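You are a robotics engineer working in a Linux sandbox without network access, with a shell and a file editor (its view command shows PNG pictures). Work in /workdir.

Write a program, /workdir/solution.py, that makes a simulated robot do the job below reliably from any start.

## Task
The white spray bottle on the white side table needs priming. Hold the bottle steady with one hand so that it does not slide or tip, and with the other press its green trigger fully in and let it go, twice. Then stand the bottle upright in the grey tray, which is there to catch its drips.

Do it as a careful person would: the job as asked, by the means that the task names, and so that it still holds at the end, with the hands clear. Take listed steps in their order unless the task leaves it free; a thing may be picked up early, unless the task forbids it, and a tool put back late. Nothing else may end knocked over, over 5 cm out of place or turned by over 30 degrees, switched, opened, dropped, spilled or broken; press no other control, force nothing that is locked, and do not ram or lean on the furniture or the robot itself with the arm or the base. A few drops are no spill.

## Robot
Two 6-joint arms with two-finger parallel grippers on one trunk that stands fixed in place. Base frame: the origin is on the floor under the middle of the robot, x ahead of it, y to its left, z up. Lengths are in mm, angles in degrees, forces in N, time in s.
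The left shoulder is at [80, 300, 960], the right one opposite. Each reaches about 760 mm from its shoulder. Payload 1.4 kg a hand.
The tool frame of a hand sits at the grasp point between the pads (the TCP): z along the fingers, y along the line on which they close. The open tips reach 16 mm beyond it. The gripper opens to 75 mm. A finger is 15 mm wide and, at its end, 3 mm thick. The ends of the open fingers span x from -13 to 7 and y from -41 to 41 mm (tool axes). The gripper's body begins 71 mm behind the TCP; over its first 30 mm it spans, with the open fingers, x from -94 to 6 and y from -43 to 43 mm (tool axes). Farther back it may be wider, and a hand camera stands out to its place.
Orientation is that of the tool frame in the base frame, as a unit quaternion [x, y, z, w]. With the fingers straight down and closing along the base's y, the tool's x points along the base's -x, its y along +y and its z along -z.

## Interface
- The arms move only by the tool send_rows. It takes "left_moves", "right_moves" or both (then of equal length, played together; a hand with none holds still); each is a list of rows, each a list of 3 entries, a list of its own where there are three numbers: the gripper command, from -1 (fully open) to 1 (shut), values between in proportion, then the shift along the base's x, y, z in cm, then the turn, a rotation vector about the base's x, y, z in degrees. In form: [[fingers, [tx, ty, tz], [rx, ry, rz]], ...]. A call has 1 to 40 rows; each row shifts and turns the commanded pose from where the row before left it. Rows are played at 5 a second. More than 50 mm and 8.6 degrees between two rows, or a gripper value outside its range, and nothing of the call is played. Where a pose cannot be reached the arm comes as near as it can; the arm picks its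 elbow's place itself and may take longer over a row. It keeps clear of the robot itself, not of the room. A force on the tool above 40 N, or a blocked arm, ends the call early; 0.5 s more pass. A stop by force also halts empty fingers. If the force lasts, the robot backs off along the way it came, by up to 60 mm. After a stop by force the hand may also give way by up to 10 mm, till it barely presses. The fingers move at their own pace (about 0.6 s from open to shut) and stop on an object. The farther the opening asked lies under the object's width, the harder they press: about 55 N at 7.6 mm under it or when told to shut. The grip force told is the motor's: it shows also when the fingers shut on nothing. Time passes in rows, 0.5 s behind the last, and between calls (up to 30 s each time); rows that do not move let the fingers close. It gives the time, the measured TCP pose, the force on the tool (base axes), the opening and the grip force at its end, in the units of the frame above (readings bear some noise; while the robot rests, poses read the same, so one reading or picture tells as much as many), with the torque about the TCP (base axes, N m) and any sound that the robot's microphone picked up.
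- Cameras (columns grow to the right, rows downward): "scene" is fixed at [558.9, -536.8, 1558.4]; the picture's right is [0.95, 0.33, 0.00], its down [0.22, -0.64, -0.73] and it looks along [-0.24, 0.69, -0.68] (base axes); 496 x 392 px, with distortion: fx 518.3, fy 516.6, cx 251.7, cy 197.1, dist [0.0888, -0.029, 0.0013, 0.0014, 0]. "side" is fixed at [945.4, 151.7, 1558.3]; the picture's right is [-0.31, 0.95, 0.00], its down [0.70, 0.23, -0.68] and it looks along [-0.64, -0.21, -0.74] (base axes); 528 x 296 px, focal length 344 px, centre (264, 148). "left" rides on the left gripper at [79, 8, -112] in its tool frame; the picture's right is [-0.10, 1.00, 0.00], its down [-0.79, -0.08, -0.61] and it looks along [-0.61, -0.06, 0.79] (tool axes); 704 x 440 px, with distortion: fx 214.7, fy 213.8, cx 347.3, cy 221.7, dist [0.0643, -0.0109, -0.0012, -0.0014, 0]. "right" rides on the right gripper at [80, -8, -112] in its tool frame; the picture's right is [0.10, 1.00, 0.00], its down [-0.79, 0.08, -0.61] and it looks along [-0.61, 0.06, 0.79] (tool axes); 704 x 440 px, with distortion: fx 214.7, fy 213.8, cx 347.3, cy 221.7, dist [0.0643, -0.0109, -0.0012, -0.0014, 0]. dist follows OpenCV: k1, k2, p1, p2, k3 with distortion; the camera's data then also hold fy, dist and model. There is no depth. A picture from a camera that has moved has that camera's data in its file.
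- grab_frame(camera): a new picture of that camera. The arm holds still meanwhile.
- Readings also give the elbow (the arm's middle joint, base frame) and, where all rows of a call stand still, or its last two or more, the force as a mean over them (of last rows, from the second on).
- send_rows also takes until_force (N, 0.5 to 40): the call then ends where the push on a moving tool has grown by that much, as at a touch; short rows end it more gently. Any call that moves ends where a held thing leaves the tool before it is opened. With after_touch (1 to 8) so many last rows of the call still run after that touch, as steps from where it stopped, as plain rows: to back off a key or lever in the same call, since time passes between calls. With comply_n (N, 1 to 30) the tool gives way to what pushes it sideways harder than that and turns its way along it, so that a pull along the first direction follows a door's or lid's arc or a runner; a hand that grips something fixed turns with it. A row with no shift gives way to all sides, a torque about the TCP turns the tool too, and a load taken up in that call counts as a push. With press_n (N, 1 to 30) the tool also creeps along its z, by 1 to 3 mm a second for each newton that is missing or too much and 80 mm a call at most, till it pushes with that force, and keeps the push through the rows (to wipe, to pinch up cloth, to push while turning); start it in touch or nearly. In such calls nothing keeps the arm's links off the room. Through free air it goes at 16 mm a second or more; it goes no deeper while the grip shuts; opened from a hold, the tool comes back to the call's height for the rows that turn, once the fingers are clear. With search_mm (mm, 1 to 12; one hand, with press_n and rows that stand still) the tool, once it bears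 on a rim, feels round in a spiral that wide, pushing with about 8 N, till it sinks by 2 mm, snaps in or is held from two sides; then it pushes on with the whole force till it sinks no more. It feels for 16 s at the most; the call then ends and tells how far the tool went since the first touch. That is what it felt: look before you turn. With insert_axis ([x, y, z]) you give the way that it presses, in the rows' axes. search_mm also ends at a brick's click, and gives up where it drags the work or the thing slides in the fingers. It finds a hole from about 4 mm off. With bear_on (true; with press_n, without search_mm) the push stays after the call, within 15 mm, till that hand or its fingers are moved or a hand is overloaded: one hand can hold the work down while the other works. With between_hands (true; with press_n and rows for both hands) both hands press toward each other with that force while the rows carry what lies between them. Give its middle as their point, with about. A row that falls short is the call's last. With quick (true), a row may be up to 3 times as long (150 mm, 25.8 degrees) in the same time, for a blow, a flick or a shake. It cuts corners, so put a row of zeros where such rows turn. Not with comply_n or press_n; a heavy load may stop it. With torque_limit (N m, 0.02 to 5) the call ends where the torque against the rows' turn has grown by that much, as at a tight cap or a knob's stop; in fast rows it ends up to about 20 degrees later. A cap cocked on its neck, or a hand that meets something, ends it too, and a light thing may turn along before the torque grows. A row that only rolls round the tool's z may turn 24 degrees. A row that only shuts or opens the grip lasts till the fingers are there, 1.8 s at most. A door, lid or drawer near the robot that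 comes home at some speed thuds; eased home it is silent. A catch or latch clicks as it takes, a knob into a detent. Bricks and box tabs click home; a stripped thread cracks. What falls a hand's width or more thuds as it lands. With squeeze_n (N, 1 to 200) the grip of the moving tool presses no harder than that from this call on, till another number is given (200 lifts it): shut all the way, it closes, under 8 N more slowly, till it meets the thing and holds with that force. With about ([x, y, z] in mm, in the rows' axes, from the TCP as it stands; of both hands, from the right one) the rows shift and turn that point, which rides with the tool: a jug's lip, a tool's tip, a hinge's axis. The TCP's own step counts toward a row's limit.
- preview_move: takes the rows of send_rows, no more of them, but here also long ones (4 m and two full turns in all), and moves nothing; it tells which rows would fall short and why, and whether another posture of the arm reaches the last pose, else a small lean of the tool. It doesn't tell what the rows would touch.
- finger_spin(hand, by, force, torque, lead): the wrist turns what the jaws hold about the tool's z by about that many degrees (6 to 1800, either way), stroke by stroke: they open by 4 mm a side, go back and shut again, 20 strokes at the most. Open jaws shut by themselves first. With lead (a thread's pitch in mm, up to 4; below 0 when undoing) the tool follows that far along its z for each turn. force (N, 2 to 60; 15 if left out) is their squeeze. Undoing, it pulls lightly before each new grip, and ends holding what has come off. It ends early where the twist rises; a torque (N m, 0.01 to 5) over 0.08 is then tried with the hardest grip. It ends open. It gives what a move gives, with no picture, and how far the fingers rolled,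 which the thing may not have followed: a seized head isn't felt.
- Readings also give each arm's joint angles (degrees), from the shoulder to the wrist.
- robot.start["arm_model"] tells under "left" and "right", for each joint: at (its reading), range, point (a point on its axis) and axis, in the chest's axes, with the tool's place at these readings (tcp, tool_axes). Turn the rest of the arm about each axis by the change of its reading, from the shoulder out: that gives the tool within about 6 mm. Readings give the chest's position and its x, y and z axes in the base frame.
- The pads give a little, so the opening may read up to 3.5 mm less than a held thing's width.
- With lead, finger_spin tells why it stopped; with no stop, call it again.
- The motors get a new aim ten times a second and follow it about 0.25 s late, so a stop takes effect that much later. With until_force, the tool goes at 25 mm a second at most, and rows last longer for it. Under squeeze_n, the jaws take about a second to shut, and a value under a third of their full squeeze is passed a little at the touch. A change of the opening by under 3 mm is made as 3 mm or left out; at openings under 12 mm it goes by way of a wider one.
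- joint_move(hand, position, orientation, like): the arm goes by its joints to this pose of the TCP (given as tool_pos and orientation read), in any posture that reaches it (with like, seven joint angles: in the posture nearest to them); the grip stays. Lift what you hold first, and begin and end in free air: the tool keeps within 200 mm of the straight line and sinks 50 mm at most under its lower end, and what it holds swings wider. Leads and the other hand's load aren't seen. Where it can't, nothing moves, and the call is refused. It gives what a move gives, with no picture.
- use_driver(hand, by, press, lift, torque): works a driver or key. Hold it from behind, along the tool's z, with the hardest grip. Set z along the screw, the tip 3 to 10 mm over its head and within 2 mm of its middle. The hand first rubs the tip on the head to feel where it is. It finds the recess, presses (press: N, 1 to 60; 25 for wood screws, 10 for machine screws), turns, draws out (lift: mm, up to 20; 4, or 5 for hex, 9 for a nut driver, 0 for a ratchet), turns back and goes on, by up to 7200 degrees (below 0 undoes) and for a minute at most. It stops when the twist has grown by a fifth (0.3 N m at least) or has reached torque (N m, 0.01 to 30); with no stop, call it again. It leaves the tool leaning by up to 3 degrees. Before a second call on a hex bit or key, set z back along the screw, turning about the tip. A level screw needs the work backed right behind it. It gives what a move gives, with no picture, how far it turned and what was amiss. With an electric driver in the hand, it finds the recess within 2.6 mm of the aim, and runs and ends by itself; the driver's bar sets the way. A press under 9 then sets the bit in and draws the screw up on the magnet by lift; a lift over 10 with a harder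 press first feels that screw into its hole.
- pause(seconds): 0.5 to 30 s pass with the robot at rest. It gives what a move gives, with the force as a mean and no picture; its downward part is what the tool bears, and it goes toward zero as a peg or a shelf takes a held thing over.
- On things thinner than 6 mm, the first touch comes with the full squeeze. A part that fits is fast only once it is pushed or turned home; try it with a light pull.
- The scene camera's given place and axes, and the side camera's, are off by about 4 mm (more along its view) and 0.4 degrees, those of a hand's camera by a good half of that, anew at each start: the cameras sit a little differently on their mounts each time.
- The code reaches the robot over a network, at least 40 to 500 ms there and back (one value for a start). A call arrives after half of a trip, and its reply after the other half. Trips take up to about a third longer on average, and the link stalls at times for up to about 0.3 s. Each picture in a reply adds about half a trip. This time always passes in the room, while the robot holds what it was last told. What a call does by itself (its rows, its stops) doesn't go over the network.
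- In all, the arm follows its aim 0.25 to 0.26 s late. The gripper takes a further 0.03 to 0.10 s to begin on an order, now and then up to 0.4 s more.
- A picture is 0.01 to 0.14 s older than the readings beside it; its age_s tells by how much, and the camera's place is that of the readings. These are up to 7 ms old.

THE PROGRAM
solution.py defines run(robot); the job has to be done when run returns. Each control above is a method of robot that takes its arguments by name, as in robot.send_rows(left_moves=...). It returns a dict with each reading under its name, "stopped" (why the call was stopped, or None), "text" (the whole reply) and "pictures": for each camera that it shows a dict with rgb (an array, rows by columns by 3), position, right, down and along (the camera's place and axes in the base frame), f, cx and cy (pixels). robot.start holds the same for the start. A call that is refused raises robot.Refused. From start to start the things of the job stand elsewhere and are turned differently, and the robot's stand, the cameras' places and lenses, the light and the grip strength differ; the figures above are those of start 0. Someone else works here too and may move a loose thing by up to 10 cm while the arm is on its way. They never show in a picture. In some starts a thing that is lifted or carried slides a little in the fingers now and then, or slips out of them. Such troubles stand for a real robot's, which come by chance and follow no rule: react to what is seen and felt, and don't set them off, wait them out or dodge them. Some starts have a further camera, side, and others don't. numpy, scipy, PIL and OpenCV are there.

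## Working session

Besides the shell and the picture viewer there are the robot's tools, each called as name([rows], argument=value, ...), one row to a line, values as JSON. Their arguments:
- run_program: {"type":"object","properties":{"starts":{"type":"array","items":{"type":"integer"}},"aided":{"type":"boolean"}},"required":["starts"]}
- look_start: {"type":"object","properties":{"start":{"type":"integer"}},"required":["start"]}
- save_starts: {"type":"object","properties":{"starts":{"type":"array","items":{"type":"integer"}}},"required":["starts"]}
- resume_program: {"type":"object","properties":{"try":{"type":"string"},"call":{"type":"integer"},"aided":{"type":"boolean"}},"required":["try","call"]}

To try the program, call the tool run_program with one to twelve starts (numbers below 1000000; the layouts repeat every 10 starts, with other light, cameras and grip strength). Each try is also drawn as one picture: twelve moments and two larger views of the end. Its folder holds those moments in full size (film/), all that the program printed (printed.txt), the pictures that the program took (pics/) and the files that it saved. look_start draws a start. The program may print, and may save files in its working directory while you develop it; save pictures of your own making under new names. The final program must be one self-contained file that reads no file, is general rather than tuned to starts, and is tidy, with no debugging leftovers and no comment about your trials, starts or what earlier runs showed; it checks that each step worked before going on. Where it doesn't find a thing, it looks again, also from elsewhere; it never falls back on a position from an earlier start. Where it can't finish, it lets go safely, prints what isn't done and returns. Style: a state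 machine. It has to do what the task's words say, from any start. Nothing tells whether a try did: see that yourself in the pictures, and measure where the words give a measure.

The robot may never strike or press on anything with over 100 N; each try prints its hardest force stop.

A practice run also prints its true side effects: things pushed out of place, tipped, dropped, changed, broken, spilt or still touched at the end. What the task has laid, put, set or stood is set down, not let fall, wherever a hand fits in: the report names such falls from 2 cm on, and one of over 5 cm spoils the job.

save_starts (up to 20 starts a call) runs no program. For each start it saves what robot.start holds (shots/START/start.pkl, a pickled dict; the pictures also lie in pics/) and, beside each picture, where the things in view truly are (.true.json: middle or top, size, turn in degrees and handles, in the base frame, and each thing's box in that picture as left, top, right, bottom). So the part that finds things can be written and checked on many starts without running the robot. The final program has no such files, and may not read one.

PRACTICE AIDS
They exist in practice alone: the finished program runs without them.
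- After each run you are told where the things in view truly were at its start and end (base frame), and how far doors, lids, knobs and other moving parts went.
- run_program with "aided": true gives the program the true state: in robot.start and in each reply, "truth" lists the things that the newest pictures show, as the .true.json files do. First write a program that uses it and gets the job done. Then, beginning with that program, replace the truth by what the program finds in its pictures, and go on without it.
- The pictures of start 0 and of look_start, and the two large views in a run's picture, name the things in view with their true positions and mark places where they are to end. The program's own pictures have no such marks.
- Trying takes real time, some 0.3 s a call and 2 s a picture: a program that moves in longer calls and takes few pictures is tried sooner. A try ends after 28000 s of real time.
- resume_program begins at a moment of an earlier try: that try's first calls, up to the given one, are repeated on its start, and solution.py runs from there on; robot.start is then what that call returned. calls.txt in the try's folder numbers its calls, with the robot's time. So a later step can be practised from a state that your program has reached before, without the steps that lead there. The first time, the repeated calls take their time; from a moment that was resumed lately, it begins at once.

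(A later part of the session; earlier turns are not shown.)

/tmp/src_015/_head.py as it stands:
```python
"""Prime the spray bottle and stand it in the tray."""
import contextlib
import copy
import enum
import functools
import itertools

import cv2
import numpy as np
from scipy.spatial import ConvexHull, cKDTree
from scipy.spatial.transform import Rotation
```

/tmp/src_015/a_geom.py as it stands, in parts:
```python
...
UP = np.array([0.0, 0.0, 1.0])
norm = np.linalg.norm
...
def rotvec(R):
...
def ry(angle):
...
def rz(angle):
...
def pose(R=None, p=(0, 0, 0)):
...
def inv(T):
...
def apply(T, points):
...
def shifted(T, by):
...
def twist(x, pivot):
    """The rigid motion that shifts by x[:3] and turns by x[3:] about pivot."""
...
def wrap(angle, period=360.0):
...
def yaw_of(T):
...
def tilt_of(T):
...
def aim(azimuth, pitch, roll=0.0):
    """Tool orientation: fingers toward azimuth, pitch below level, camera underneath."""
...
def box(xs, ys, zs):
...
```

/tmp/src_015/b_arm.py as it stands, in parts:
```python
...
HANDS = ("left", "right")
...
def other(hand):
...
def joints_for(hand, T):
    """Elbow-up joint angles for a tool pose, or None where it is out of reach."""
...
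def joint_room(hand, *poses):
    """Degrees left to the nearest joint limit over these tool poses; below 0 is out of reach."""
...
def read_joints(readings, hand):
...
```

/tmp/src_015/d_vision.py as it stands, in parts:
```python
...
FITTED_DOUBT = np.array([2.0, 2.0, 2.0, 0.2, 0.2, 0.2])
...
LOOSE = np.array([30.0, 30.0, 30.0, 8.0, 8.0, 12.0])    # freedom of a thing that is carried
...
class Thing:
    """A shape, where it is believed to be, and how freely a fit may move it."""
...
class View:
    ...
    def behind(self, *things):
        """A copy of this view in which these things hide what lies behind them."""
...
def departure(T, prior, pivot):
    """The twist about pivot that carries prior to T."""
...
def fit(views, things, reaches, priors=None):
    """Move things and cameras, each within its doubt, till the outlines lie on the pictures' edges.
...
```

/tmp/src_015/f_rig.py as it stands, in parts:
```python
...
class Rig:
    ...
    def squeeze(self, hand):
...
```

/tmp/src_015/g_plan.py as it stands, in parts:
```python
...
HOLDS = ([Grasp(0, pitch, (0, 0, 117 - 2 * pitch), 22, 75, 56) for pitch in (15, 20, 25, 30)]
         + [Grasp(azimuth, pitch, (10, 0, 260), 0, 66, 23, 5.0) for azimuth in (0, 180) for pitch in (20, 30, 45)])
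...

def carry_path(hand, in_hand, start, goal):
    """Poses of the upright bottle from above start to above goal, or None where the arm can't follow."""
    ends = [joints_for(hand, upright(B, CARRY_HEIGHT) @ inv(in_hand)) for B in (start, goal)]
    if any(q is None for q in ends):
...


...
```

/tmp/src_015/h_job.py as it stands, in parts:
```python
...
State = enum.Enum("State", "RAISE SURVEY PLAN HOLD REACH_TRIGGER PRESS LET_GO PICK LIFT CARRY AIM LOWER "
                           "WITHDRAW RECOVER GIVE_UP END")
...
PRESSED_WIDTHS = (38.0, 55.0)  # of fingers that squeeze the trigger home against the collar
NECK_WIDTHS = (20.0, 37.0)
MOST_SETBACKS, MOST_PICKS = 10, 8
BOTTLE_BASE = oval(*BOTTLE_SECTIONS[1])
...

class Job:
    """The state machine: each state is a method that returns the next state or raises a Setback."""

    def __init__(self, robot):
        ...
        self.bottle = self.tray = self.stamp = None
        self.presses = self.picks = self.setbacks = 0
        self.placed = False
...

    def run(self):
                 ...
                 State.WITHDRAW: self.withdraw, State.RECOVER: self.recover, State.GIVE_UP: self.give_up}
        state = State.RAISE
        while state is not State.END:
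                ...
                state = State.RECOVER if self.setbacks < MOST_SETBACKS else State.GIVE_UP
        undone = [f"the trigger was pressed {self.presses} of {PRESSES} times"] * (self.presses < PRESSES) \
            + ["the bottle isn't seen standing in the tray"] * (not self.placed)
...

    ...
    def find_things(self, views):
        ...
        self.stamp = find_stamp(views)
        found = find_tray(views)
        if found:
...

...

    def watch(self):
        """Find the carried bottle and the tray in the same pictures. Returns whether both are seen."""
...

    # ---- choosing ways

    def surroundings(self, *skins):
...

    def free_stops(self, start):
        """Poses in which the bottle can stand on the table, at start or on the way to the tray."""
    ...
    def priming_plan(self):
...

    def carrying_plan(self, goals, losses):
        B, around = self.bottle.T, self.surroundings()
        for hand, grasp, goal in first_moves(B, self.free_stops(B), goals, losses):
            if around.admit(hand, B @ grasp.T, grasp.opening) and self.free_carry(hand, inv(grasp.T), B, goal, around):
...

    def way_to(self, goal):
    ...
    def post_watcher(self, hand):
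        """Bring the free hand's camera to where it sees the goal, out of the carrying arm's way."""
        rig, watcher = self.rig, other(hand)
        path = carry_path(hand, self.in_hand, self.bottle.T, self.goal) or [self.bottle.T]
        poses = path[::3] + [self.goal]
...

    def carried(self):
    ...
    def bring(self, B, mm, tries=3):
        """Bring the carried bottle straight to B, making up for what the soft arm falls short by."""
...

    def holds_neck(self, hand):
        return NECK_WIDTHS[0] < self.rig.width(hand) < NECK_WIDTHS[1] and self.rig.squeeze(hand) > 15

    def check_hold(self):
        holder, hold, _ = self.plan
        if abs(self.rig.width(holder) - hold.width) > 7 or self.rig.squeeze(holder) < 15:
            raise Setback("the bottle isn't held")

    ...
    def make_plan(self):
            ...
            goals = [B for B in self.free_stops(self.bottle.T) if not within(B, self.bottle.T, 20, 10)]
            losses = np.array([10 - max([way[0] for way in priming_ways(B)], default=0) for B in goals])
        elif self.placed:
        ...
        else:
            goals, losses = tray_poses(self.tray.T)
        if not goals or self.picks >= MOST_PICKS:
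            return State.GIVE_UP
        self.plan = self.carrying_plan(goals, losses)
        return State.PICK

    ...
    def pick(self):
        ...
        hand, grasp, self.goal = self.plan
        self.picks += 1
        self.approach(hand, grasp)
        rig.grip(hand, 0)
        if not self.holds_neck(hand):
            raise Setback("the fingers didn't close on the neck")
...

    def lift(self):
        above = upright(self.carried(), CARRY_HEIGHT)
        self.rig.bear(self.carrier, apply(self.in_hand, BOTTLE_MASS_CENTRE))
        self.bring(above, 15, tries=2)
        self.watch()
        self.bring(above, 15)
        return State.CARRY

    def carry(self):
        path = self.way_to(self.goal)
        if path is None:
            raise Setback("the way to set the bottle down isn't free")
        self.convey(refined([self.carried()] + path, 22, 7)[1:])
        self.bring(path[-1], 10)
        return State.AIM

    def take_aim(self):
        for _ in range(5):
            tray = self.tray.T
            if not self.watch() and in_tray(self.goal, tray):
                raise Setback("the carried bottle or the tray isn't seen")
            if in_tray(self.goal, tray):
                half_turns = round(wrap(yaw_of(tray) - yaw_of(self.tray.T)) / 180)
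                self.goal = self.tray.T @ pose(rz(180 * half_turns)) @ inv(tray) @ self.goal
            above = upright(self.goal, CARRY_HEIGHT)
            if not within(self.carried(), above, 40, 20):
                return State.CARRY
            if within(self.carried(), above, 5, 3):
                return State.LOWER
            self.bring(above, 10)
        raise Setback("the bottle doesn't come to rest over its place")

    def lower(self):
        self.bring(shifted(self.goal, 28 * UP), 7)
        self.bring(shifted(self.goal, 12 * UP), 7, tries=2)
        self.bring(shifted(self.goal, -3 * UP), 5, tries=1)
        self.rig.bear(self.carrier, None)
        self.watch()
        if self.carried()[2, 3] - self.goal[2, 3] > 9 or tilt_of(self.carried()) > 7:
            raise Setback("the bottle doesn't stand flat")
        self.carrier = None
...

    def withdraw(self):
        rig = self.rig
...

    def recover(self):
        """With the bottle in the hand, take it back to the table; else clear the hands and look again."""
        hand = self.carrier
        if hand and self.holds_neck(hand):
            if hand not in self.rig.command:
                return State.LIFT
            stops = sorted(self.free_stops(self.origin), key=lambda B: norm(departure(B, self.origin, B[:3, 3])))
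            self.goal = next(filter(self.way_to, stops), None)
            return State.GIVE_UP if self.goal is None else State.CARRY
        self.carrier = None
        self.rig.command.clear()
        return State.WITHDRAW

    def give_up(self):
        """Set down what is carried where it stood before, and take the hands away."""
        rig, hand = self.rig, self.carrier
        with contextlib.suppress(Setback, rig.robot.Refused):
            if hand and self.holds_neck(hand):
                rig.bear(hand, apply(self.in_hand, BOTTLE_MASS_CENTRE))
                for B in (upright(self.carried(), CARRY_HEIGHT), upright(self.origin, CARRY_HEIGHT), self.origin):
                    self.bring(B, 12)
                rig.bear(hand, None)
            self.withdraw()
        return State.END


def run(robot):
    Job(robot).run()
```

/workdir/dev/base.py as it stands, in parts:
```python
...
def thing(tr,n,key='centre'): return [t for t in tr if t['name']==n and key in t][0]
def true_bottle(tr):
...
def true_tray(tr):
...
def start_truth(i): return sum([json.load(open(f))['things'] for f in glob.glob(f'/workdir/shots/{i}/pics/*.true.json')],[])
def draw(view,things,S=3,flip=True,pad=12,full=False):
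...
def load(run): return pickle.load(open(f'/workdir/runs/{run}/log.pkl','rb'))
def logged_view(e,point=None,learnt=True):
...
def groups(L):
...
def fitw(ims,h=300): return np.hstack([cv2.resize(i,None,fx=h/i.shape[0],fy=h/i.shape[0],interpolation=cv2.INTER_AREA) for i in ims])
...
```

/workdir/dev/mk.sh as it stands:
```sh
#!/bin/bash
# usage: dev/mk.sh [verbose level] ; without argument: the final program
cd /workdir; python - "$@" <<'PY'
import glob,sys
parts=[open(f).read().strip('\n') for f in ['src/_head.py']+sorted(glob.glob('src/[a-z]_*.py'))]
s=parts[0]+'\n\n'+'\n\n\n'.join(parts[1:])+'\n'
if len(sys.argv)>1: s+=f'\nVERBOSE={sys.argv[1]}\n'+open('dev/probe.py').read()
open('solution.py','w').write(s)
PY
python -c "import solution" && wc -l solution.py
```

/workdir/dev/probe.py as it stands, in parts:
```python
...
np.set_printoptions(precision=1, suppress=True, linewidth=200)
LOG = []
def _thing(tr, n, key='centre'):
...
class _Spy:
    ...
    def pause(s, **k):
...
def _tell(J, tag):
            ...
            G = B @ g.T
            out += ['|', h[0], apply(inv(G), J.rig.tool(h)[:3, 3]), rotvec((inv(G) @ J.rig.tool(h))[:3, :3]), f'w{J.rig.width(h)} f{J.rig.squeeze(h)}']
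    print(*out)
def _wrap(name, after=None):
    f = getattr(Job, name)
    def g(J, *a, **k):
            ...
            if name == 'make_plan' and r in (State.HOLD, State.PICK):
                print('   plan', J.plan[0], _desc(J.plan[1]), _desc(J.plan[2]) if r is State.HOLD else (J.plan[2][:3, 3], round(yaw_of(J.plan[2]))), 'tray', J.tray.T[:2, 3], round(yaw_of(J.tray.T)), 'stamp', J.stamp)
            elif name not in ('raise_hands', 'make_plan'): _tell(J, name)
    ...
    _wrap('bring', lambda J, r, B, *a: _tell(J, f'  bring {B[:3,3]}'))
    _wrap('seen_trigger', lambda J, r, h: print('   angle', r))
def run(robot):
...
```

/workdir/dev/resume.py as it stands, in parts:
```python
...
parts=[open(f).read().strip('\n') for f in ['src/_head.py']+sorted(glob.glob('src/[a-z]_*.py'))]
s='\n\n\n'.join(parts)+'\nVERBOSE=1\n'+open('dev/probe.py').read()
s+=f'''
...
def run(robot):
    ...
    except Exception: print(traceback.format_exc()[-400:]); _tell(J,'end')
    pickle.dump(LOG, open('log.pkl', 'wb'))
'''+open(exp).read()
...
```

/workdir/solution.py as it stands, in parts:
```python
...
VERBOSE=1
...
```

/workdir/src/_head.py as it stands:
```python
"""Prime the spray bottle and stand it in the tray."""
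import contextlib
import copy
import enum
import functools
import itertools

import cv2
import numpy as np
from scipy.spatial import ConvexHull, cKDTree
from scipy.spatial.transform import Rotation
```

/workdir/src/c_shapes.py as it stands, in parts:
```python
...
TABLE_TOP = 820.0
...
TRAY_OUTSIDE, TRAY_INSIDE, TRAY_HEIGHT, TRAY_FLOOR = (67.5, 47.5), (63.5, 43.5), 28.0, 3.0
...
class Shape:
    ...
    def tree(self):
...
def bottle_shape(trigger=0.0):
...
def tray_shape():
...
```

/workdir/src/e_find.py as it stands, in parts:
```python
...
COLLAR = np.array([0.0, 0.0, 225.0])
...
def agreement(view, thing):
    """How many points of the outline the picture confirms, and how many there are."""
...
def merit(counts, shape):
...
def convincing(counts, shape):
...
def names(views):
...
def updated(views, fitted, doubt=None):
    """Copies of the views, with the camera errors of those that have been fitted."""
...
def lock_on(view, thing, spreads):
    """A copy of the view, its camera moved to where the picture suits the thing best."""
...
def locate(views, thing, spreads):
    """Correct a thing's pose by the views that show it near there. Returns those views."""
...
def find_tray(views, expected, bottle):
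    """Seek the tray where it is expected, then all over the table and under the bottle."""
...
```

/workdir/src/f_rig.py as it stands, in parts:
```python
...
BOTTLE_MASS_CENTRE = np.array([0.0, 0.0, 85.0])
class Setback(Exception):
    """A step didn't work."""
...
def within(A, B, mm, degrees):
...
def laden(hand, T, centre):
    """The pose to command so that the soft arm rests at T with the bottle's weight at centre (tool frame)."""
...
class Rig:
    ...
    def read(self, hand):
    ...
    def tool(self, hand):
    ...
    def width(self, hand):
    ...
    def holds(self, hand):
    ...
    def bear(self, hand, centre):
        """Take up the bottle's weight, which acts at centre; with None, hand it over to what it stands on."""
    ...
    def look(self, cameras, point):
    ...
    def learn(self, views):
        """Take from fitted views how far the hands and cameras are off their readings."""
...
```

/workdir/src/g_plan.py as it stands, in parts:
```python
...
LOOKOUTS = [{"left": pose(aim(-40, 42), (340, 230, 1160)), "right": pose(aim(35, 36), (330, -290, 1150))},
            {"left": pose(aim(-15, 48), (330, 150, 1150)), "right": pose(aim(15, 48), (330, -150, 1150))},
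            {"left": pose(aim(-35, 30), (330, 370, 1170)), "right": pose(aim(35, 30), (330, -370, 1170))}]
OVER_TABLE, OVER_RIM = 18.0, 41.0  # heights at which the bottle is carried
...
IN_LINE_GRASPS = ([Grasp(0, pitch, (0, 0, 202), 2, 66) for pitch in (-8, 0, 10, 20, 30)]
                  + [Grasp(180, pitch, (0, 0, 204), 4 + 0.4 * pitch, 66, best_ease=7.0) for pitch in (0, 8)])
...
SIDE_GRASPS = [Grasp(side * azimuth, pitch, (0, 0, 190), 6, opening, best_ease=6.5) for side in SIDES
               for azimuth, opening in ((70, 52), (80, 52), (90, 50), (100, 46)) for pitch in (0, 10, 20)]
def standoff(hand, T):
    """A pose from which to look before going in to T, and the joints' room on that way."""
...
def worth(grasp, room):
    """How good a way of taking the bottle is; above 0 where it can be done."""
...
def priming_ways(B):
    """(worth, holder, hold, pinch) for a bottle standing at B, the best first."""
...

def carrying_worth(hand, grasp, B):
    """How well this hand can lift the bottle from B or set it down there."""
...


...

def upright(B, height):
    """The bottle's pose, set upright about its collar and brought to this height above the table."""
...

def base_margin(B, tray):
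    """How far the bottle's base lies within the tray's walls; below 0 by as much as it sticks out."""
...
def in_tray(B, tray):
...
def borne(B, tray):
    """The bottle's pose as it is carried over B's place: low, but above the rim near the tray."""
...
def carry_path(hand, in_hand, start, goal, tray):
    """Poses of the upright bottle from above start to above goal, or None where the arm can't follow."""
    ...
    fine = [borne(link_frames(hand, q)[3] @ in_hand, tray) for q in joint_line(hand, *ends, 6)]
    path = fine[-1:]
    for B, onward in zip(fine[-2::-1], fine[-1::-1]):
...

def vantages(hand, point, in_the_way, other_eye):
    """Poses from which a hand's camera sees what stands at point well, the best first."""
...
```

```bash
cd /workdir; python - <<'E'
def sub(f,a,b,n=1):
    s=open(f).read(); assert s.count(a)>=1,(f,a); open(f,'w').write(s.replace(a,b) if n==0 else s.replace(a,b,n))
def span(f,a,b,new):
    s=open(f).read(); i=s.index(a); j=s.index(b,i) if b else len(s); open(f,'w').write(s[:i]+new+s[j:])
span('src/g_plan.py','def carrying_worth(','def upright(','''def carrying_cost(hand, grasp, B):
    """How hard it is for this hand to lift the bottle from B or to set it down there."""
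    T = B @ grasp.T
    lifted = shifted(T, OVER_RIM * UP)
    if not worth(grasp, joint_room(hand, T, lifted)):
        return np.inf
    command = laden(hand, lifted, apply(inv(grasp.T), BOTTLE_MASS_CENTRE))
    value = worth(grasp, min(standoff(hand, T)[1], joint_room(hand, command) + 2))
    return 1 / value + (0.2 if grasp in IN_LINE_GRASPS else 1.2) if value else np.inf


def tray_poses(tray):
    """Ways to stand the bottle in the tray, and what each costs for being askew."""
    turns = list(itertools.product((0, 180), (0, 7, -7, 14, -14, 18, -18, 22, -22)))
    return ([tray @ pose(rz(half + askew), TRAY_FLOOR * UP) for half, askew in turns],
            np.array([(askew / 40) ** 2 for _, askew in turns]))


def first_moves(B, stops, goals, goal_costs):
    """(carrier, grasp, where to set down) for getting from B to a goal, the best first.

    The way may lead over one or two of the stops, where the bottle is taken anew."""
    def costs(poses):
        return np.reshape([carrying_cost(*carrier, T) for T in poses for carrier in carriers], (-1, len(carriers)))

    carriers = list(itertools.product(HANDS, IN_LINE_GRASPS + SIDE_GRASPS))
    at_stops, at_goals = costs(stops), costs(goals) + goal_costs[:, None]
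    onward = (at_stops + at_goals.min(0)).min(1)
    onward = np.minimum(onward, (at_stops + (at_stops + onward[:, None]).min(0, initial=np.inf)).min(1))
    effort = np.array([norm(departure(stop, B, B[:3, 3]) / np.repeat([3000, 1200], 3)) for stop in stops])
    totals = costs([B]) + np.r_[at_goals, at_stops + (onward + effort)[:, None]]
    best = zip(*np.unravel_index(np.argsort(totals, axis=None)[:300], totals.shape))
    return [(*carriers[k], (goals + stops)[i]) for i, k in best if totals[i, k] < np.inf]


''')
span('src/g_plan.py','    path = fine[-1:]','def vantages(','''    path = fine[:1]
    for B in fine:
        if B is fine[-1] or not within(B, path[-1], 17, 5):
            path.append(B)
    tools, centre = [B @ inv(in_hand) for B in path], apply(in_hand, BOTTLE_MASS_CENTRE)
    if joint_room(hand, *tools) < 0 or joint_room(hand, *[laden(hand, T, centre) for T in tools]) < -2:
        return None
    return path


''')
f='src/h_job.py'
span(f,'NECK_WIDTHS = ','class Job','''NECK_WIDTHS = (25.0, 37.0)
MOST_SETBACKS, MOST_PICKS, MOST_STEPS = 12, 10, 250


''')
span(f,'        state = State.RAISE','        undone =','''        state, count = State.RAISE, 0
        while state is not State.END:
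            count += 1
            if count > MOST_STEPS or self.setbacks > MOST_SETBACKS:
                state = State.GIVE_UP
            try:
                state = steps[state]()
            except (Setback, self.rig.robot.Refused) as setback:
                print(f"{state.name}: {setback}")
                self.setbacks += 1
                state = State.RECOVER
''')
sub(f,'found = find_tray(views)','found = find_tray(views, self.tray, self.bottle)')
span(f,'    def watch(self):','    # ---- choosing','''    def feel_along(self, view, drops):
        """The carried bottle as its own hand's camera shows it, having slid by about one of these drops."""
        sightings = []
        for drop in drops:
            bottle = Thing(bottle_shape(), self.carried() @ pose(p=-drop * UP))
            counts, locked = lock_on(view, bottle, [0, 28])
            if convincing(counts, bottle.shape):
                sightings.append((merit(counts, bottle.shape), view.error @ inv(locked.error) @ bottle.T))
        return max(sightings, key=lambda sighting: sighting[0])[1] if sightings else None

    def has_slid(self):
        """Whether the carrying hand's camera fails to show the bottle where it sat in the fingers."""
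        view, = self.rig.look([self.carrier], self.carried()[:3, 3])
        seen = self.feel_along(view, [0])
        return seen is None or norm(apply(seen, COLLAR) - apply(self.carried(), COLLAR)) > 5

    def watch(self):
        """Find the carried bottle and the tray in the same pictures. Returns whether both are seen."""
        rig, hand = self.rig, self.carrier
        views = rig.look([*rig.fixed_cameras, other(hand), hand], self.carried()[:3, 3])
        seen = self.feel_along(views[-1], [0, 45])
        bottle = Thing(bottle_shape(), self.carried() if seen is None else seen, LOOSE)
        distant = [view.behind(bottle) for view in views[:-1]]
        tray, tray_views = find_tray(distant, self.tray, bottle) or (self.tray, [])
        bottle_views = locate(updated(views, tray_views, FITTED_DOUBT), bottle, [0, 30])
        if not set(names(bottle_views)) - {hand}:
            return False
        views = [view for view in views if view.name in names(tray_views + bottle_views)]
        things = [bottle] + [tray] * bool(tray_views)
        fitted = updated(views, tray_views + bottle_views)
        fit(fitted, things, (3, 2.5, 2.5), [thing.T for thing in things] + [view.error for view in views])
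        rig.learn(fitted)
        self.bottle, self.tray, self.in_hand = bottle, tray, inv(rig.tool(hand)) @ bottle.T
        return bool(tray_views)

''')
sub(f,'carry_path(hand, in_hand, start, goal)','carry_path(hand, in_hand, start, goal, self.tray.T)')
sub(f,'carry_path(hand, self.in_hand, self.bottle.T, self.goal)','carry_path(hand, self.in_hand, self.bottle.T, self.goal, self.tray.T)')
sub(f,'def carrying_plan(self, goals, losses)','def carrying_plan(self, goals, costs)')
sub(f,'self.free_stops(B), goals, losses)','self.free_stops(B), goals, costs)')
span(f,'    def holds_neck(','    def check_hold','')
sub(f,'or self.rig.squeeze(holder) < 15:','or not self.rig.holds(holder):')
sub(f,'losses = np.array([10 - max([way[0] for way in priming_ways(B)], default=0) for B in goals])','costs = np.array([5 / max([way[0] for way in priming_ways(B)], default=0.01) for B in goals])')
sub(f,'goals, losses = tray_poses','goals, costs = tray_poses')
sub(f,'self.carrying_plan(goals, losses)','self.carrying_plan(goals, costs)')
sub(f,'if not self.holds_neck(hand):','if not (rig.holds(hand) and NECK_WIDTHS[0] < rig.width(hand) < NECK_WIDTHS[1]):')
span(f,'    def lift(self):','    def withdraw','''    def lift(self):
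        above = borne(self.carried(), self.tray.T)
        self.rig.bear(self.carrier, apply(self.in_hand, BOTTLE_MASS_CENTRE))
        self.bring(above, 14)
        return State.AIM

    def take_aim(self):
        """Look at the carried bottle and the tray, and choose between carrying on and setting down."""
        tray = self.tray.T
        for_tray = in_tray(self.goal, tray)
        if not (self.watch() or self.watch()) and for_tray:
            raise Setback("the carried bottle or the tray isn't seen")
        if for_tray:
            half_turns = round(wrap(yaw_of(tray) - yaw_of(self.tray.T)) / 180)
            self.goal = self.tray.T @ pose(rz(180 * half_turns)) @ inv(tray) @ self.goal
        elif self.surroundings().tree.query(apply(self.goal, BOTTLE_BASE))[0].min() < 8:
            raise Setback("the place to set the bottle down isn't free")
        above = borne(self.goal, self.tray.T)
        if not within(self.carried(), above, 25, 12):
            self.aims = 0
            return State.CARRY
        self.aims += 1
        if within(self.carried(), above, *((4, 2.5) if for_tray else (12, 4))):
            return State.LOWER
        if self.aims > 3:
            if tilt_of(self.carried()) < 5 and (not for_tray or base_margin(self.carried(), self.tray.T) > 4):
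                return State.LOWER
            raise Setback("the bottle doesn't come to rest over its place")
        self.bring(above, 10)
        return State.AIM

    def carry(self):
        """Go on toward the goal; look again on having risen before the tray, or where the bottle slides."""
        path = self.way_to(self.goal)
        if path is None:
            raise Setback("the way to set the bottle down isn't free")
        self.bring(path[0], 12, tries=2)
        for before, B in zip(path, path[1:]):
            rising = B[2, 3] > before[2, 3]
            self.bring(B, 30, tries=3 if rising or B is path[-1] else 1)
            if rising or self.has_slid():
                break
        return State.AIM

    def lower(self):
        for height, tries in ((27, 3), (12, 2), (-3, 1)):
            if self.carried()[2, 3] > self.goal[2, 3] + height:
                self.bring(shifted(self.goal, height * UP), 7, tries)
        self.rig.bear(self.carrier, None)
        self.watch()
        if self.carried()[2, 3] - self.goal[2, 3] > 9 or tilt_of(self.carried()) > 7:
            raise Setback("the bottle doesn't stand flat")
        self.carrier = None
        return State.WITHDRAW

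''')
span(f,'    def recover(self):','def run(robot)','''    def recover(self):
        """With the bottle in the hand, take it back to the table; else clear the hands and look again."""
        rig, hand = self.rig, self.carrier
        rig.pause()
        if not (hand and rig.holds(hand)):
            self.carrier = None
            rig.command.clear()
            return State.WITHDRAW
        self.watch()
        if hand not in rig.command or self.carried()[2, 3] < TABLE_TOP + 6:
            return State.LIFT
        stops = sorted(self.free_stops(self.origin), key=lambda B: norm(departure(B, self.carried(), B[:3, 3])))
        self.goal = next(filter(self.way_to, stops), None)
        return State.GIVE_UP if self.goal is None else State.CARRY

    def give_up(self):
        """Set down what is carried where it stood before, and take the hands away."""
        rig, hand = self.rig, self.carrier
        with contextlib.suppress(Setback, rig.robot.Refused):
            if hand and rig.holds(hand):
                rig.bear(hand, apply(self.in_hand, BOTTLE_MASS_CENTRE))
                for B in (upright(self.carried(), OVER_RIM), upright(self.origin, OVER_RIM), self.origin):
                    self.bring(B, 12)
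                rig.bear(hand, None)
        with contextlib.suppress(Setback, rig.robot.Refused):
            self.withdraw()
        return State.END


''')
sub(f,'self.presses = self.picks = self.setbacks = 0','self.presses = self.picks = self.aims = self.setbacks = 0')
sub(f,'        self.picks += 1\n','        self.picks, self.aims = self.picks + 1, 0\n')
sub(f,'feel_along','in_fingers',0)
sub('dev/probe.py','f{J.rig.squeeze(h)}','f{J.rig.readings[h+"_finger_force"]}')
sub('dev/probe.py',"    _wrap('seen_trigger'","    _wrap('has_slid', lambda J, r: r and _tell(J, '  slid!'))\n    _wrap('seen_trigger'")
E
cat > dev/p2.py <<'E'
exec(open('/workdir/dev/base.py').read())
def desc(g): return f'az{yaw_of(g.T@pose(ry(-90))):.0f} p{np.degrees(np.arcsin(-g.T[2,2])):.0f} w{g.width} e{g.ease:.1f}'
class Fake:
    Refused=KeyError
    def __init__(s,st): s.start=st
def job(i):
    J=Job(Fake(pickle.load(open(f'shots/{i}/start.pkl','rb'))));tr=start_truth(i)
    J.bottle=Thing(bottle_shape(),true_bottle(tr));J.tray=Thing(tray_shape(),true_tray(tr));J.stamp=np.r_[thing(tr,'rubber stamp')['centre'][:2],820]
    return J
if __name__=='__main__':
  print([round(joint_room(h,l[h])) for l in LOOKOUTS for h in HANDS])
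  for i in range(10):
    J=job(i);t=time.time()
    H,hold,pinch=J.priming_plan()
    print(i,H,desc(hold),desc(pinch))
    for k in range(4):
        t=time.time();h,g,D=J.carrying_plan(*tray_poses(J.tray.T));J.in_hand=inv(g.T);J.goal=D;W=[]
        J.travel=lambda w,T:W.append((T[:3,3],round(yaw_of(T@pose(ry(-90)))),round(np.degrees(np.arcsin(-T[2,2])))))
        J.post_watcher(h)
        print('    carry',h,desc(g),D[:3,3],'askew',round(wrap(yaw_of(D)-yaw_of(J.tray.T),180)),'turn',round(wrap(yaw_of(D)-yaw_of(J.bottle.T))),[round(carrying_cost(h,g,x),2) for x in (J.bottle.T,D)],'hops',len(carry_path(h,J.in_hand,J.bottle.T,D,J.tray.T)),round(time.time()-t,1),'watcher',*W[0])
        J.bottle.T=D
        if in_tray(D,J.tray.T): break
E
python dev/p2.py
```

```text
[18, 21, 19, 19, 4, 4]
0 right az0 p20 w23 e5.0 az-90 p-0 w30 e5.7
    carry right az0 p20 w30 e9.0 [ 416.  -117.1  820. ] askew 49 turn -30 [0.31, 0.31] hops 7 9.9 watcher [ 375.5   34.1 1063.9] -75 38
    carry left az0 p20 w30 e9.0 [575. 103. 823.] askew 0 turn -49 [np.float64(0.31), 0.31] hops 18 12.5 watcher [ 330. -370. 1170.] 35 30
1 right az0 p30 w56 e8.6 az-90 p14 w30 e3.9
    carry right az0 p20 w30 e9.0 [436. 220. 823.] askew -7 turn 100 [np.float64(0.37), np.float64(0.31)] hops 24 9.3 watcher [ 325.3  330.7 1066.9] -45 38
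2 right az0 p30 w56 e8.6 az-90 p7 w30 e5.3
    carry right az0 p-0 w30 e9.0 [692.  35. 823.] askew 0 turn 23 [np.float64(0.31), 0.31] hops 14 7.4 watcher [ 581.3  145.7 1066.9] -45 38
3 right az180 p30 w23 e5.0 az90 p-0 w30 e5.7
    carry right az180 p-0 w30 e7.0 [548.8  34.  820. ] askew 40 turn -45 [0.31, 0.31] hops 10 6.9 watcher [ 508.3  185.2 1063.9] -75 38
    carry left az180 p8 w30 e7.0 [711. 109. 823.] askew 0 turn -40 [np.float64(0.32), 0.31] hops 13 5.7 watcher [ 330. -290. 1150.] 35 36
4 left az0 p30 w56 e8.6 az100 p20 w30 e5.5
    carry left az0 p20 w30 e9.0 [585.  37. 823.] askew 0 turn -46 [0.31, np.float64(0.31)] hops 15 9.4 watcher [ 439.9 -214.3 1135. ] 60 38
5 right az180 p30 w23 e5.0 az90 p-0 w30 e5.7
    carry right az180 p8 w30 e7.0 [601. -83. 823.] askew 0 turn -11 [0.31, 0.31] hops 11 5.2 watcher [ 522.7   52.6 1066.9] -60 38
6 right az180 p30 w23 e5.0 az90 p-0 w30 e5.7
    carry right az180 p8 w30 e7.0 [495.8 -26.6 820. ] askew 84 turn -45 [np.float64(0.33), np.float64(0.32)] hops 10 10.3 watcher [ 455.3  124.5 1063.9] -75 38
    carry left az180 p8 w30 e7.0 [671. 127. 823.] askew 22 turn -62 [0.31, np.float64(0.38)] hops 18 7.6 watcher [ 330. -290. 1150.] 35 36
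7 right az0 p30 w56 e8.6 az-90 p14 w30 e3.9
    carry left az0 p30 w30 e9.0 [440.  47. 823.] askew 0 turn -11 [0.31, 0.31] hops 12 8.0 watcher [ 330. -290. 1150.] 35 36
8 left az0 p30 w56 e8.6 az100 p20 w30 e5.5
    carry left az0 p30 w30 e9.0 [412.8 -45.2 820. ] askew -64 turn 15 [0.31, 0.31] hops 4 7.1 watcher [ 258.1 -200.  1095.7] 45 38
    carry right az0 p20 w30 e9.0 [627. -29. 823.] askew 0 turn 64 [np.float64(0.31), np.float64(0.31)] hops 16 9.1 watcher [ 517.6  160.6 1098.7] -60 38
9 right az180 p30 w23 e5.0 az90 p-0 w30 e5.7
    carry right az180 p-0 w30 e7.0 [702. -47. 823.] askew 0 turn 36 [np.float64(0.32), 0.31] hops 16 8.6 watcher [ 496.8  158.2 1135. ] -45 38
```

```bash
cd /workdir; python - <<'E'
exec(open('dev/base.py').read())
for az,p,pos in [(30,30,(330,340,1170)),(30,25,(330,350,1170)),(25,30,(330,370,1170)),(28,28,(340,360,1160))]:
    T=pose(aim(-az,p),pos);print(az,p,pos,joints_for('left',T),round(joint_room('left',T)))
E
sed -i 's/aim(-35, 30), (330, 370, 1170)/aim(-28, 28), (340, 360, 1160)/; s/aim(35, 30), (330, -370, 1170)/aim(28, 28), (340, -360, 1160)/' src/g_plan.py
python - <<'E'
s=open('/workdir/dev/probe.py').read()
s=s.replace("    print(*out)\n","    print(*out, file=DETAIL)\n").replace("LOG = []","import io\nLOG = []; DETAIL = io.StringIO(); _print = print\ndef print(*a, file=None):\n    _print(*a, file=DETAIL)\n    if file is None or VERBOSE > 1: _print(*a)")
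s=s.replace("print('   plan', J.plan[0]","print(f'#{J.rig.robot.n} plan', J.plan[0]").replace(", 'tray', J.tray.T[:2, 3], round(yaw_of(J.tray.T)), 'stamp', J.stamp)",")\n                print('   tray', J.tray.T[:2, 3], round(yaw_of(J.tray.T)), 'stamp', J.stamp, file=DETAIL)")
s=s.replace("print('   angle', r)","print('   angle', r, file=DETAIL)")
s=s.replace("    pickle.dump(LOG, open('log.pkl', 'wb'))","    pickle.dump(LOG, open('log.pkl', 'wb')); open('detail.txt', 'w').write(DETAIL.getvalue())")
open('/workdir/dev/probe.py','w').write(s)
s=open('/workdir/dev/resume.py').read().replace("VERBOSE=1","VERBOSE=2");open('/workdir/dev/resume.py','w').write(s)
E
dev/mk.sh 1
```

```text
30 30 (330, 340, 1170) [ 31.6 -18.8  89.3  70.   49.6  42.7] 18
30 25 (330, 350, 1170) [ 36.7 -20.1  93.2  66.6  56.4  44.5] 21
25 30 (330, 370, 1170) [ 37.3 -17.2  88.1  70.2  50.1  43.6] 18
28 28 (340, 360, 1160) [ 35.3 -18.1  92.8  65.   52.1  43. ] 23
1567 solution.py
```

run_program(starts=[0,6,1], aided=true)

```text
start 0: the program ran to its end; ended at 400 s after 287 calls; force stops 0; side effects: none; picture: runs/018_start0/film.png
truly, at the start (base frame, mm): spray bottle middle [418.0, -116.0, 955.0], turned -151.0 degrees; spray bottle trigger middle [450.0, -98.0, 1045.0], turned to -0.0 degrees (shut 0.0, open 20.0); housing tray top [575.0, 103.0, 823.0], turned -50.0 degrees; rubber stamp middle [621.0, 240.0, 859.0], turned -90.0 degrees; housing tray middle [575.0, 103.0, 834.0], turned -50.0 degrees; workpiece pallet middle [582.0, 590.0, 823.0], turned -90.0 degrees
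truly, at the end (base frame, mm): spray bottle middle [574.0, 103.0, 958.0], turned 134.0 degrees; spray bottle trigger middle [599.0, 77.0, 1048.0], turned to -0.0 degrees (shut 0.0, open 20.0); housing tray top [575.0, 103.0, 823.0], turned -50.0 degrees; rubber stamp middle [621.0, 240.0, 859.0], turned -90.0 degrees; housing tray middle [575.0, 103.0, 834.0], turned -50.0 degrees
truly, parts that move: spray bottle trigger turns from 0 (shut) to 20 (open) degrees: -0 at the start, -0 to 20 on the way, -0 at the end
#8 plan right az0/p20/w23 az-90/p-0/w30
#68 plan right az0/p30/w30 (array([ 411.7, -116.6,  820. ]), 0)
#143 plan left az0/p20/w30 (array([572.3, 101. , 823. ]), -50)
Done: the bottle is primed and stands in the tray.
cpu 107 pictures 123 setbacks 0

start 6: the program ran to its end; ended at 456 s after 346 calls; force stops 0; side effects: none; picture: runs/018_start6/film.png
truly, at the start (base frame, mm): spray bottle middle [419.0, -94.0, 955.0], turned 41.0 degrees; spray bottle trigger middle [392.0, -118.0, 1045.0], turned to -0.0 degrees (shut 0.0, open 20.0); housing tray top [671.0, 127.0, 823.0], turned 92.0 degrees; rubber stamp middle [714.0, 240.0, 859.0], turned -90.0 degrees; housing tray middle [671.0, 127.0, 834.0], turned 92.0 degrees; workpiece pallet middle [582.0, 590.0, 823.0], turned -90.0 degrees
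truly, at the end (base frame, mm): spray bottle middle [671.0, 130.0, 958.0], turned -66.0 degrees; spray bottle trigger middle [656.0, 163.0, 1048.0], turned to -0.0 degrees (shut 0.0, open 20.0); housing tray top [671.0, 127.0, 823.0], turned 92.0 degrees
truly, parts that move: spray bottle trigger turns from 0 (shut) to 20 (open) degrees: -0 at the start, -0 to 20 on the way, -0 at the end
#8 plan right az180/p30/w23 az90/p-0/w30
#65 plan right az180/p8/w30 (array([495., -26., 820.]), 176)
#158 plan left az180/p8/w30 (array([670.4, 127.5, 822.6]), 114)
Done: the bottle is primed and stands in the tray.
cpu 133 pictures 172 setbacks 0

start 1: the program ran to its end; ended at 410 s after 157 calls; force stops 0; side effects: none; picture: runs/018_start1/film.png
truly, at the start (base frame, mm): spray bottle middle [396.0, -133.0, 955.0], turned 163.0 degrees; spray bottle trigger middle [432.0, -143.0, 1045.0], turned to -0.0 degrees (shut 0.0, open 20.0); housing tray top [436.0, 220.0, 823.0], turned -90.0 degrees; housing tray middle [436.0, 220.0, 834.0], turned -90.0 degrees; rubber stamp middle [586.0, 240.0, 859.0], turned -90.0 degrees; workpiece pallet middle [532.0, 590.0, 823.0], turned -90.0 degrees
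truly, at the end (base frame, mm): spray bottle middle [396.0, -133.0, 955.0], turned 163.0 degrees; spray bottle trigger middle [432.0, -143.0, 1045.0], turned to -0.0 degrees (shut 0.0, open 20.0); housing tray top [436.0, 220.0, 823.0], turned -90.0 degrees; housing tray middle [436.0, 220.0, 834.0], turned -90.0 degrees; rubber stamp middle [586.0, 240.0, 859.0], turned -90.0 degrees
truly, parts that move: spray bottle trigger turns from 0 (shut) to 20 (open) degrees: -0 at the start, -0 to -0 on the way, -0 at the end
#8 plan right az0/p30/w56 az-90/p14/w30
HOLD: the right hand doesn't see the bottle where it stood
#20 plan right az0/p30/w56 az-90/p14/w30
HOLD: the right hand doesn't see the bottle where it stood
#32 plan right az0/p30/w56 az-90/p14/w30
HOLD: the right hand doesn't see the bottle where it stood
#44 plan right az0/p30/w56 az-90/p14/w30
HOLD: the right hand doesn't see the bottle where it stood
#56 plan right az0/p30/w56 az-90/p14/w30
HOLD: the right hand doesn't see the bottle where it stood
#68 plan right az0/p30/w56 az-90/p14/w30
HOLD: the right hand doesn't see the bottle where it stood
#80 plan right az0/p30/w56 az-90/p14/w30
HOLD: the right hand doesn't see the bottle where it stood
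#92 plan right az0/p30/w56 az-90/p14/w30
HOLD: the right hand doesn't see the bottle where it stood
#104 plan right az0/p30/w56 az-90/p14/w30
HOLD: the right hand doesn't see the bottle where it stood
#116 plan right az0/p30/w56 az-90/p14/w30
HOLD: the right hand doesn't see the bottle where it stood
#128 plan right az0/p30/w56 az-90/p14/w30
HOLD: the right hand doesn't see the bottle where it stood
#140 plan right az0/p30/w56 az-90/p14/w30
HOLD: the right hand doesn't see the bottle where it stood
#152 plan right az0/p30/w56 az-90/p14/w30
HOLD: the right hand doesn't see the bottle where it stood
Not done: the trigger was pressed 0 of 2 times; the bottle isn't seen standing in the tray
cpu 97 pictures 91 setbacks 13
```

```bash
cd /workdir; head -12 runs/018_start1/detail.txt | cut -c1-220; cat > dev/t5.py <<'E'
exec(open('/workdir/dev/base.py').read())
run=sys.argv[1];n=int(sys.argv[2]);G=groups(load(run));g=[g for g in G if g[0]['n']<=n<=g[-1]['n']][0]
b=Thing(bottle_shape(),g[0]['B']);ims=[]
for e in g:
    v=logged_view(e,apply(b.T,COLLAR));c,l=lock_on(v,b,[0,40]);print(e['n'],e['cam'],agreement(v,b),c,departure(l.error,v.error,v.pivot))
    ims.append(draw(l,[b],S=2,full=e['cam'] in HANDS))
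cv2.imwrite('pics/t5.png',fitw(ims,700))
E
python - <<'E'
exec(open('/workdir/dev/base.py').read())
print([(g[0]['state'],[(e['n'],e['cam']) for e in g]) for g in groups(load('018_start1'))[:4]])
E
```

```text
#8 11s survey B [ 397.1 -134.   819.9] -17 t0.0 | true [ 393.8 -132.3  820. ] -17 t0
#8 plan right az0/p30/w56 az-90/p14/w30
   tray [440.4 216.9] 89 stamp [582. 232. 820.]
HOLD: the right hand doesn't see the bottle where it stood
#14 35s recover B [ 397.1 -134.   819.9] -17 t0.0 | true [ 393.8 -132.3  820. ] -17 t0
#14 35s withdraw B [ 397.1 -134.   819.9] -17 t0.0 | true [ 393.8 -132.3  820. ] -17 t0
#20 45s survey B [ 397.4 -133.8  819.7] -16 t0.0 | true [ 393.8 -132.3  820. ] -17 t0
#20 plan right az0/p30/w56 az-90/p14/w30
   tray [441.  217.3] 89 stamp [582. 224. 820.]
HOLD: the right hand doesn't see the bottle where it stood
#26 65s recover B [ 397.4 -133.8  819.7] -16 t0.0 | true [ 393.8 -132.3  820. ] -17 t0
#26 65s withdraw B [ 397.4 -133.8  819.7] -16 t0.0 | true [ 393.8 -132.3  820. ] -17 t0
[('survey', [(5, 'scene'), (6, 'side'), (7, 'left'), (8, 'right')]), ('hold', [(11, 'right'), (12, 'scene'), (13, 'side')]), ('survey', [(17, 'scene'), (18, 'side'), (19, 'left'), (20, 'right')]), ('hold', [(23, 'right'), (24, 'scene'), (25, 'side')])]
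```

```bash
cd /workdir; python dev/t5.py 018_start1 11
```

```text
11 right [  8.8 134.5] [ 37.8 152. ] [13.3 -9.2 14.  -5.  -2.  -3. ]
12 scene [ 88.5 106.8] [ 82.5 104. ] [-0.  -0.   0.5 -0.   0.  -0. ]
13 side [48.2 52.2] [49. 53.] [-1.8 -0.9  5.8  0.2 -0.1  0. ]
```

View /workdir/pics/t5.png

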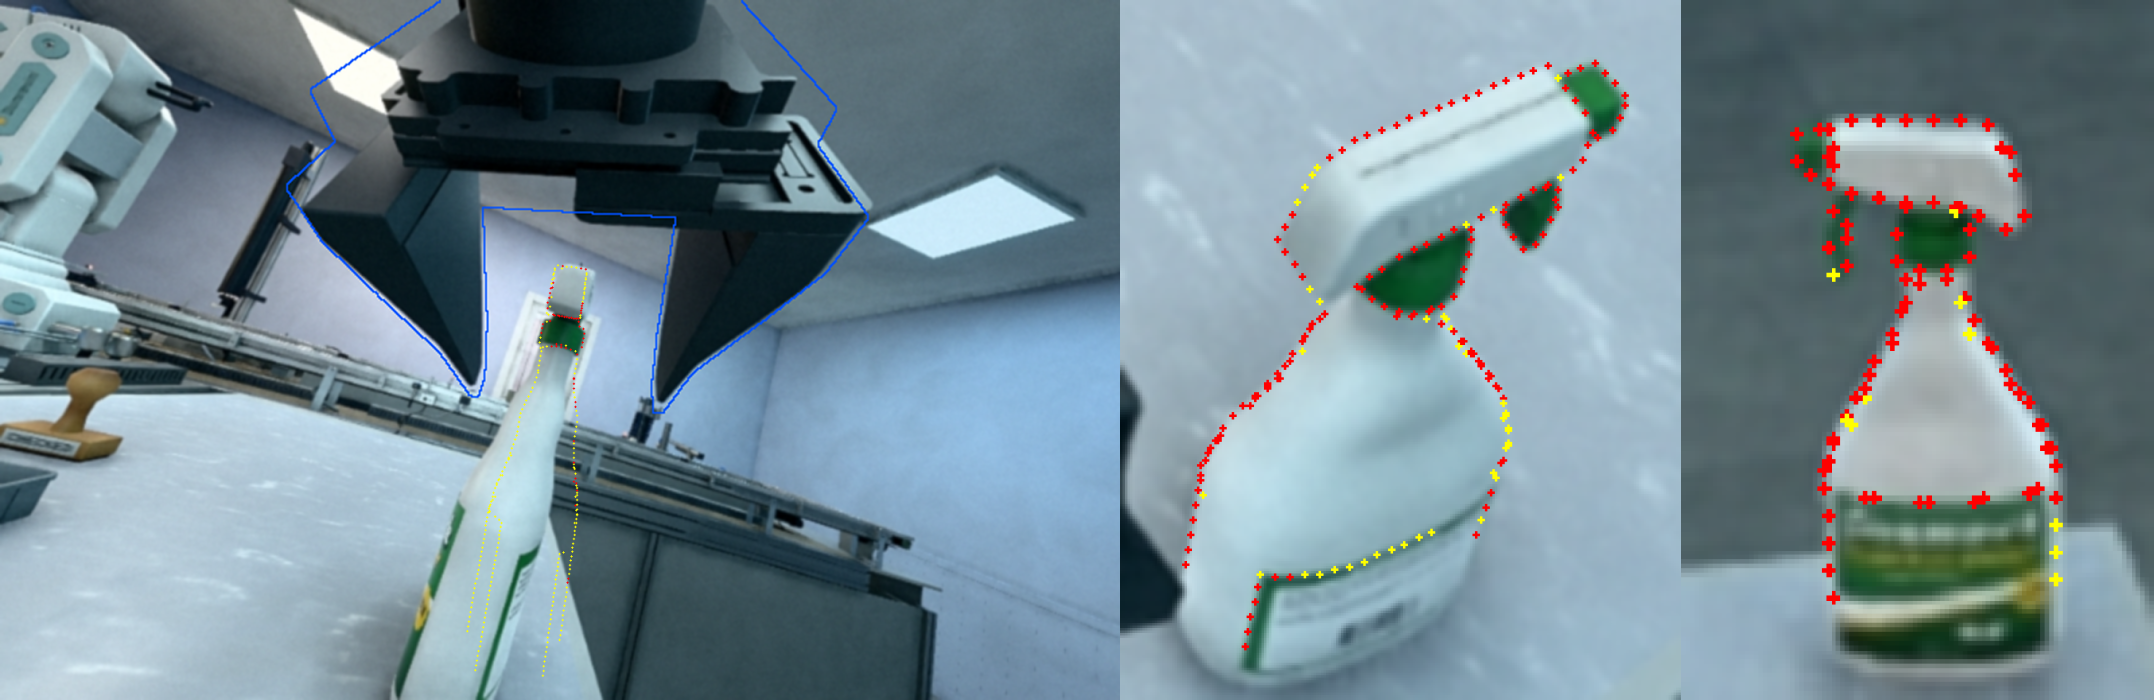

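```bash
cd /workdir; cat > dev/t6.py <<'E'
exec(open('/workdir/dev/base.py').read())
L=load('018_start1')
for e in L[:19]:
  if e['cam']!='right': continue
  b=Thing(bottle_shape(),true_bottle(start_truth(1)))
  v=logged_view(e,apply(b.T,COLLAR),learnt=False);best=[]
  for t in box([-9,0,9],[-9,0,9],[0]):
    w=copy.copy(v);w.error=twist(np.r_[0,0,0,t],apply(b.T,COLLAR));c,l=lock_on(w,b,[40]);best.append((merit(c,b.shape),c,l))
  m,c,l=max(best,key=lambda x:x[0]);O=inv(v.tool)@l.error@v.tool
  print(e['n'],read_joints(e['r'],'right'),'read',v.tool[:3,3],rotvec(v.tool[:3,:3]@aim(-17,30).T),c,'true offset',O[:3,3],rotvec(O[:3,:3]),'believed',e['offset']['right'][:3,3],rotvec(e['offset']['right'][:3,:3]))
b=true_bottle(start_truth(1));T=standoff('right',b@HOLDS[3].T)[0];print(T[:3,3],joints_for('right',T))
E
python dev/t6.py
```

```text
8 [-16.  -20.2  91.8  66.8 -39.2 -35.6] read [ 334.7 -290.2 1154.3] [-1.   5.5 51.9] [122.8 144.8] true offset [14.2  2.  15.1] [-3.8  3.6  7.2] believed [0. 0. 0.] [0. 0. 0.]
11 [ 74.2   2.7 107.8  78.   63.2  91.1] read [ 253.6  -89.2 1007.7] [-8.2 -0.9  0.8] [139.8 162.8] true offset [ -7.2 -18.4  27.9] [ 3.4 -0.9 -3.4] believed [12.7 -0.6 16.9] [-3.7  3.7  7.1]
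20 [-16.2 -26.6  95.5  63.8 -38.2 -39.2] read [ 321.3 -291.4 1164.6] [-8.5  1.2 52.6] [119.2 140.5] true offset [15.7  5.1 17.2] [-3.8  3.8  7.2] believed [12.7 -0.6 16.9] [-3.7  3.7  7.1]
23 [ 74.2   3.  106.   80.8  63.8  91.8] read [ 254.1  -90.4 1016. ] [-9.1 -1.4  0.7] [138.2 165.2] true offset [ -4.8 -18.6  28.5] [ 3.5 -2.3 -3.1] believed [14.9  1.3 20.1] [-4.   3.9  7.1]
32 [-16.9 -26.2  94.5  64.3 -39.1 -39.2] read [ 322.1 -292.7 1168.5] [-8.3  0.8 52.5] [116.2 134.5] true offset [17.9  3.1 15.9] [-4.3  3.1  7.2] believed [14.9  1.3 20.1] [-4.   3.9  7.1]
35 [ 74.5   4.1 104.7  82.5  63.6  93.2] read [ 253.1  -87.9 1016.9] [-9.1 -1.2  0.3] [131.5 155.2] true offset [ -5.7 -18.2  28.4] [ 3.4 -2.5 -3. ] believed [15.   1.  20.4] [-4.2  3.7  7.1]
[261.  -91.7 989.5] [ 70.9  -3.4 116.   63.8  59.9  85.9]
```

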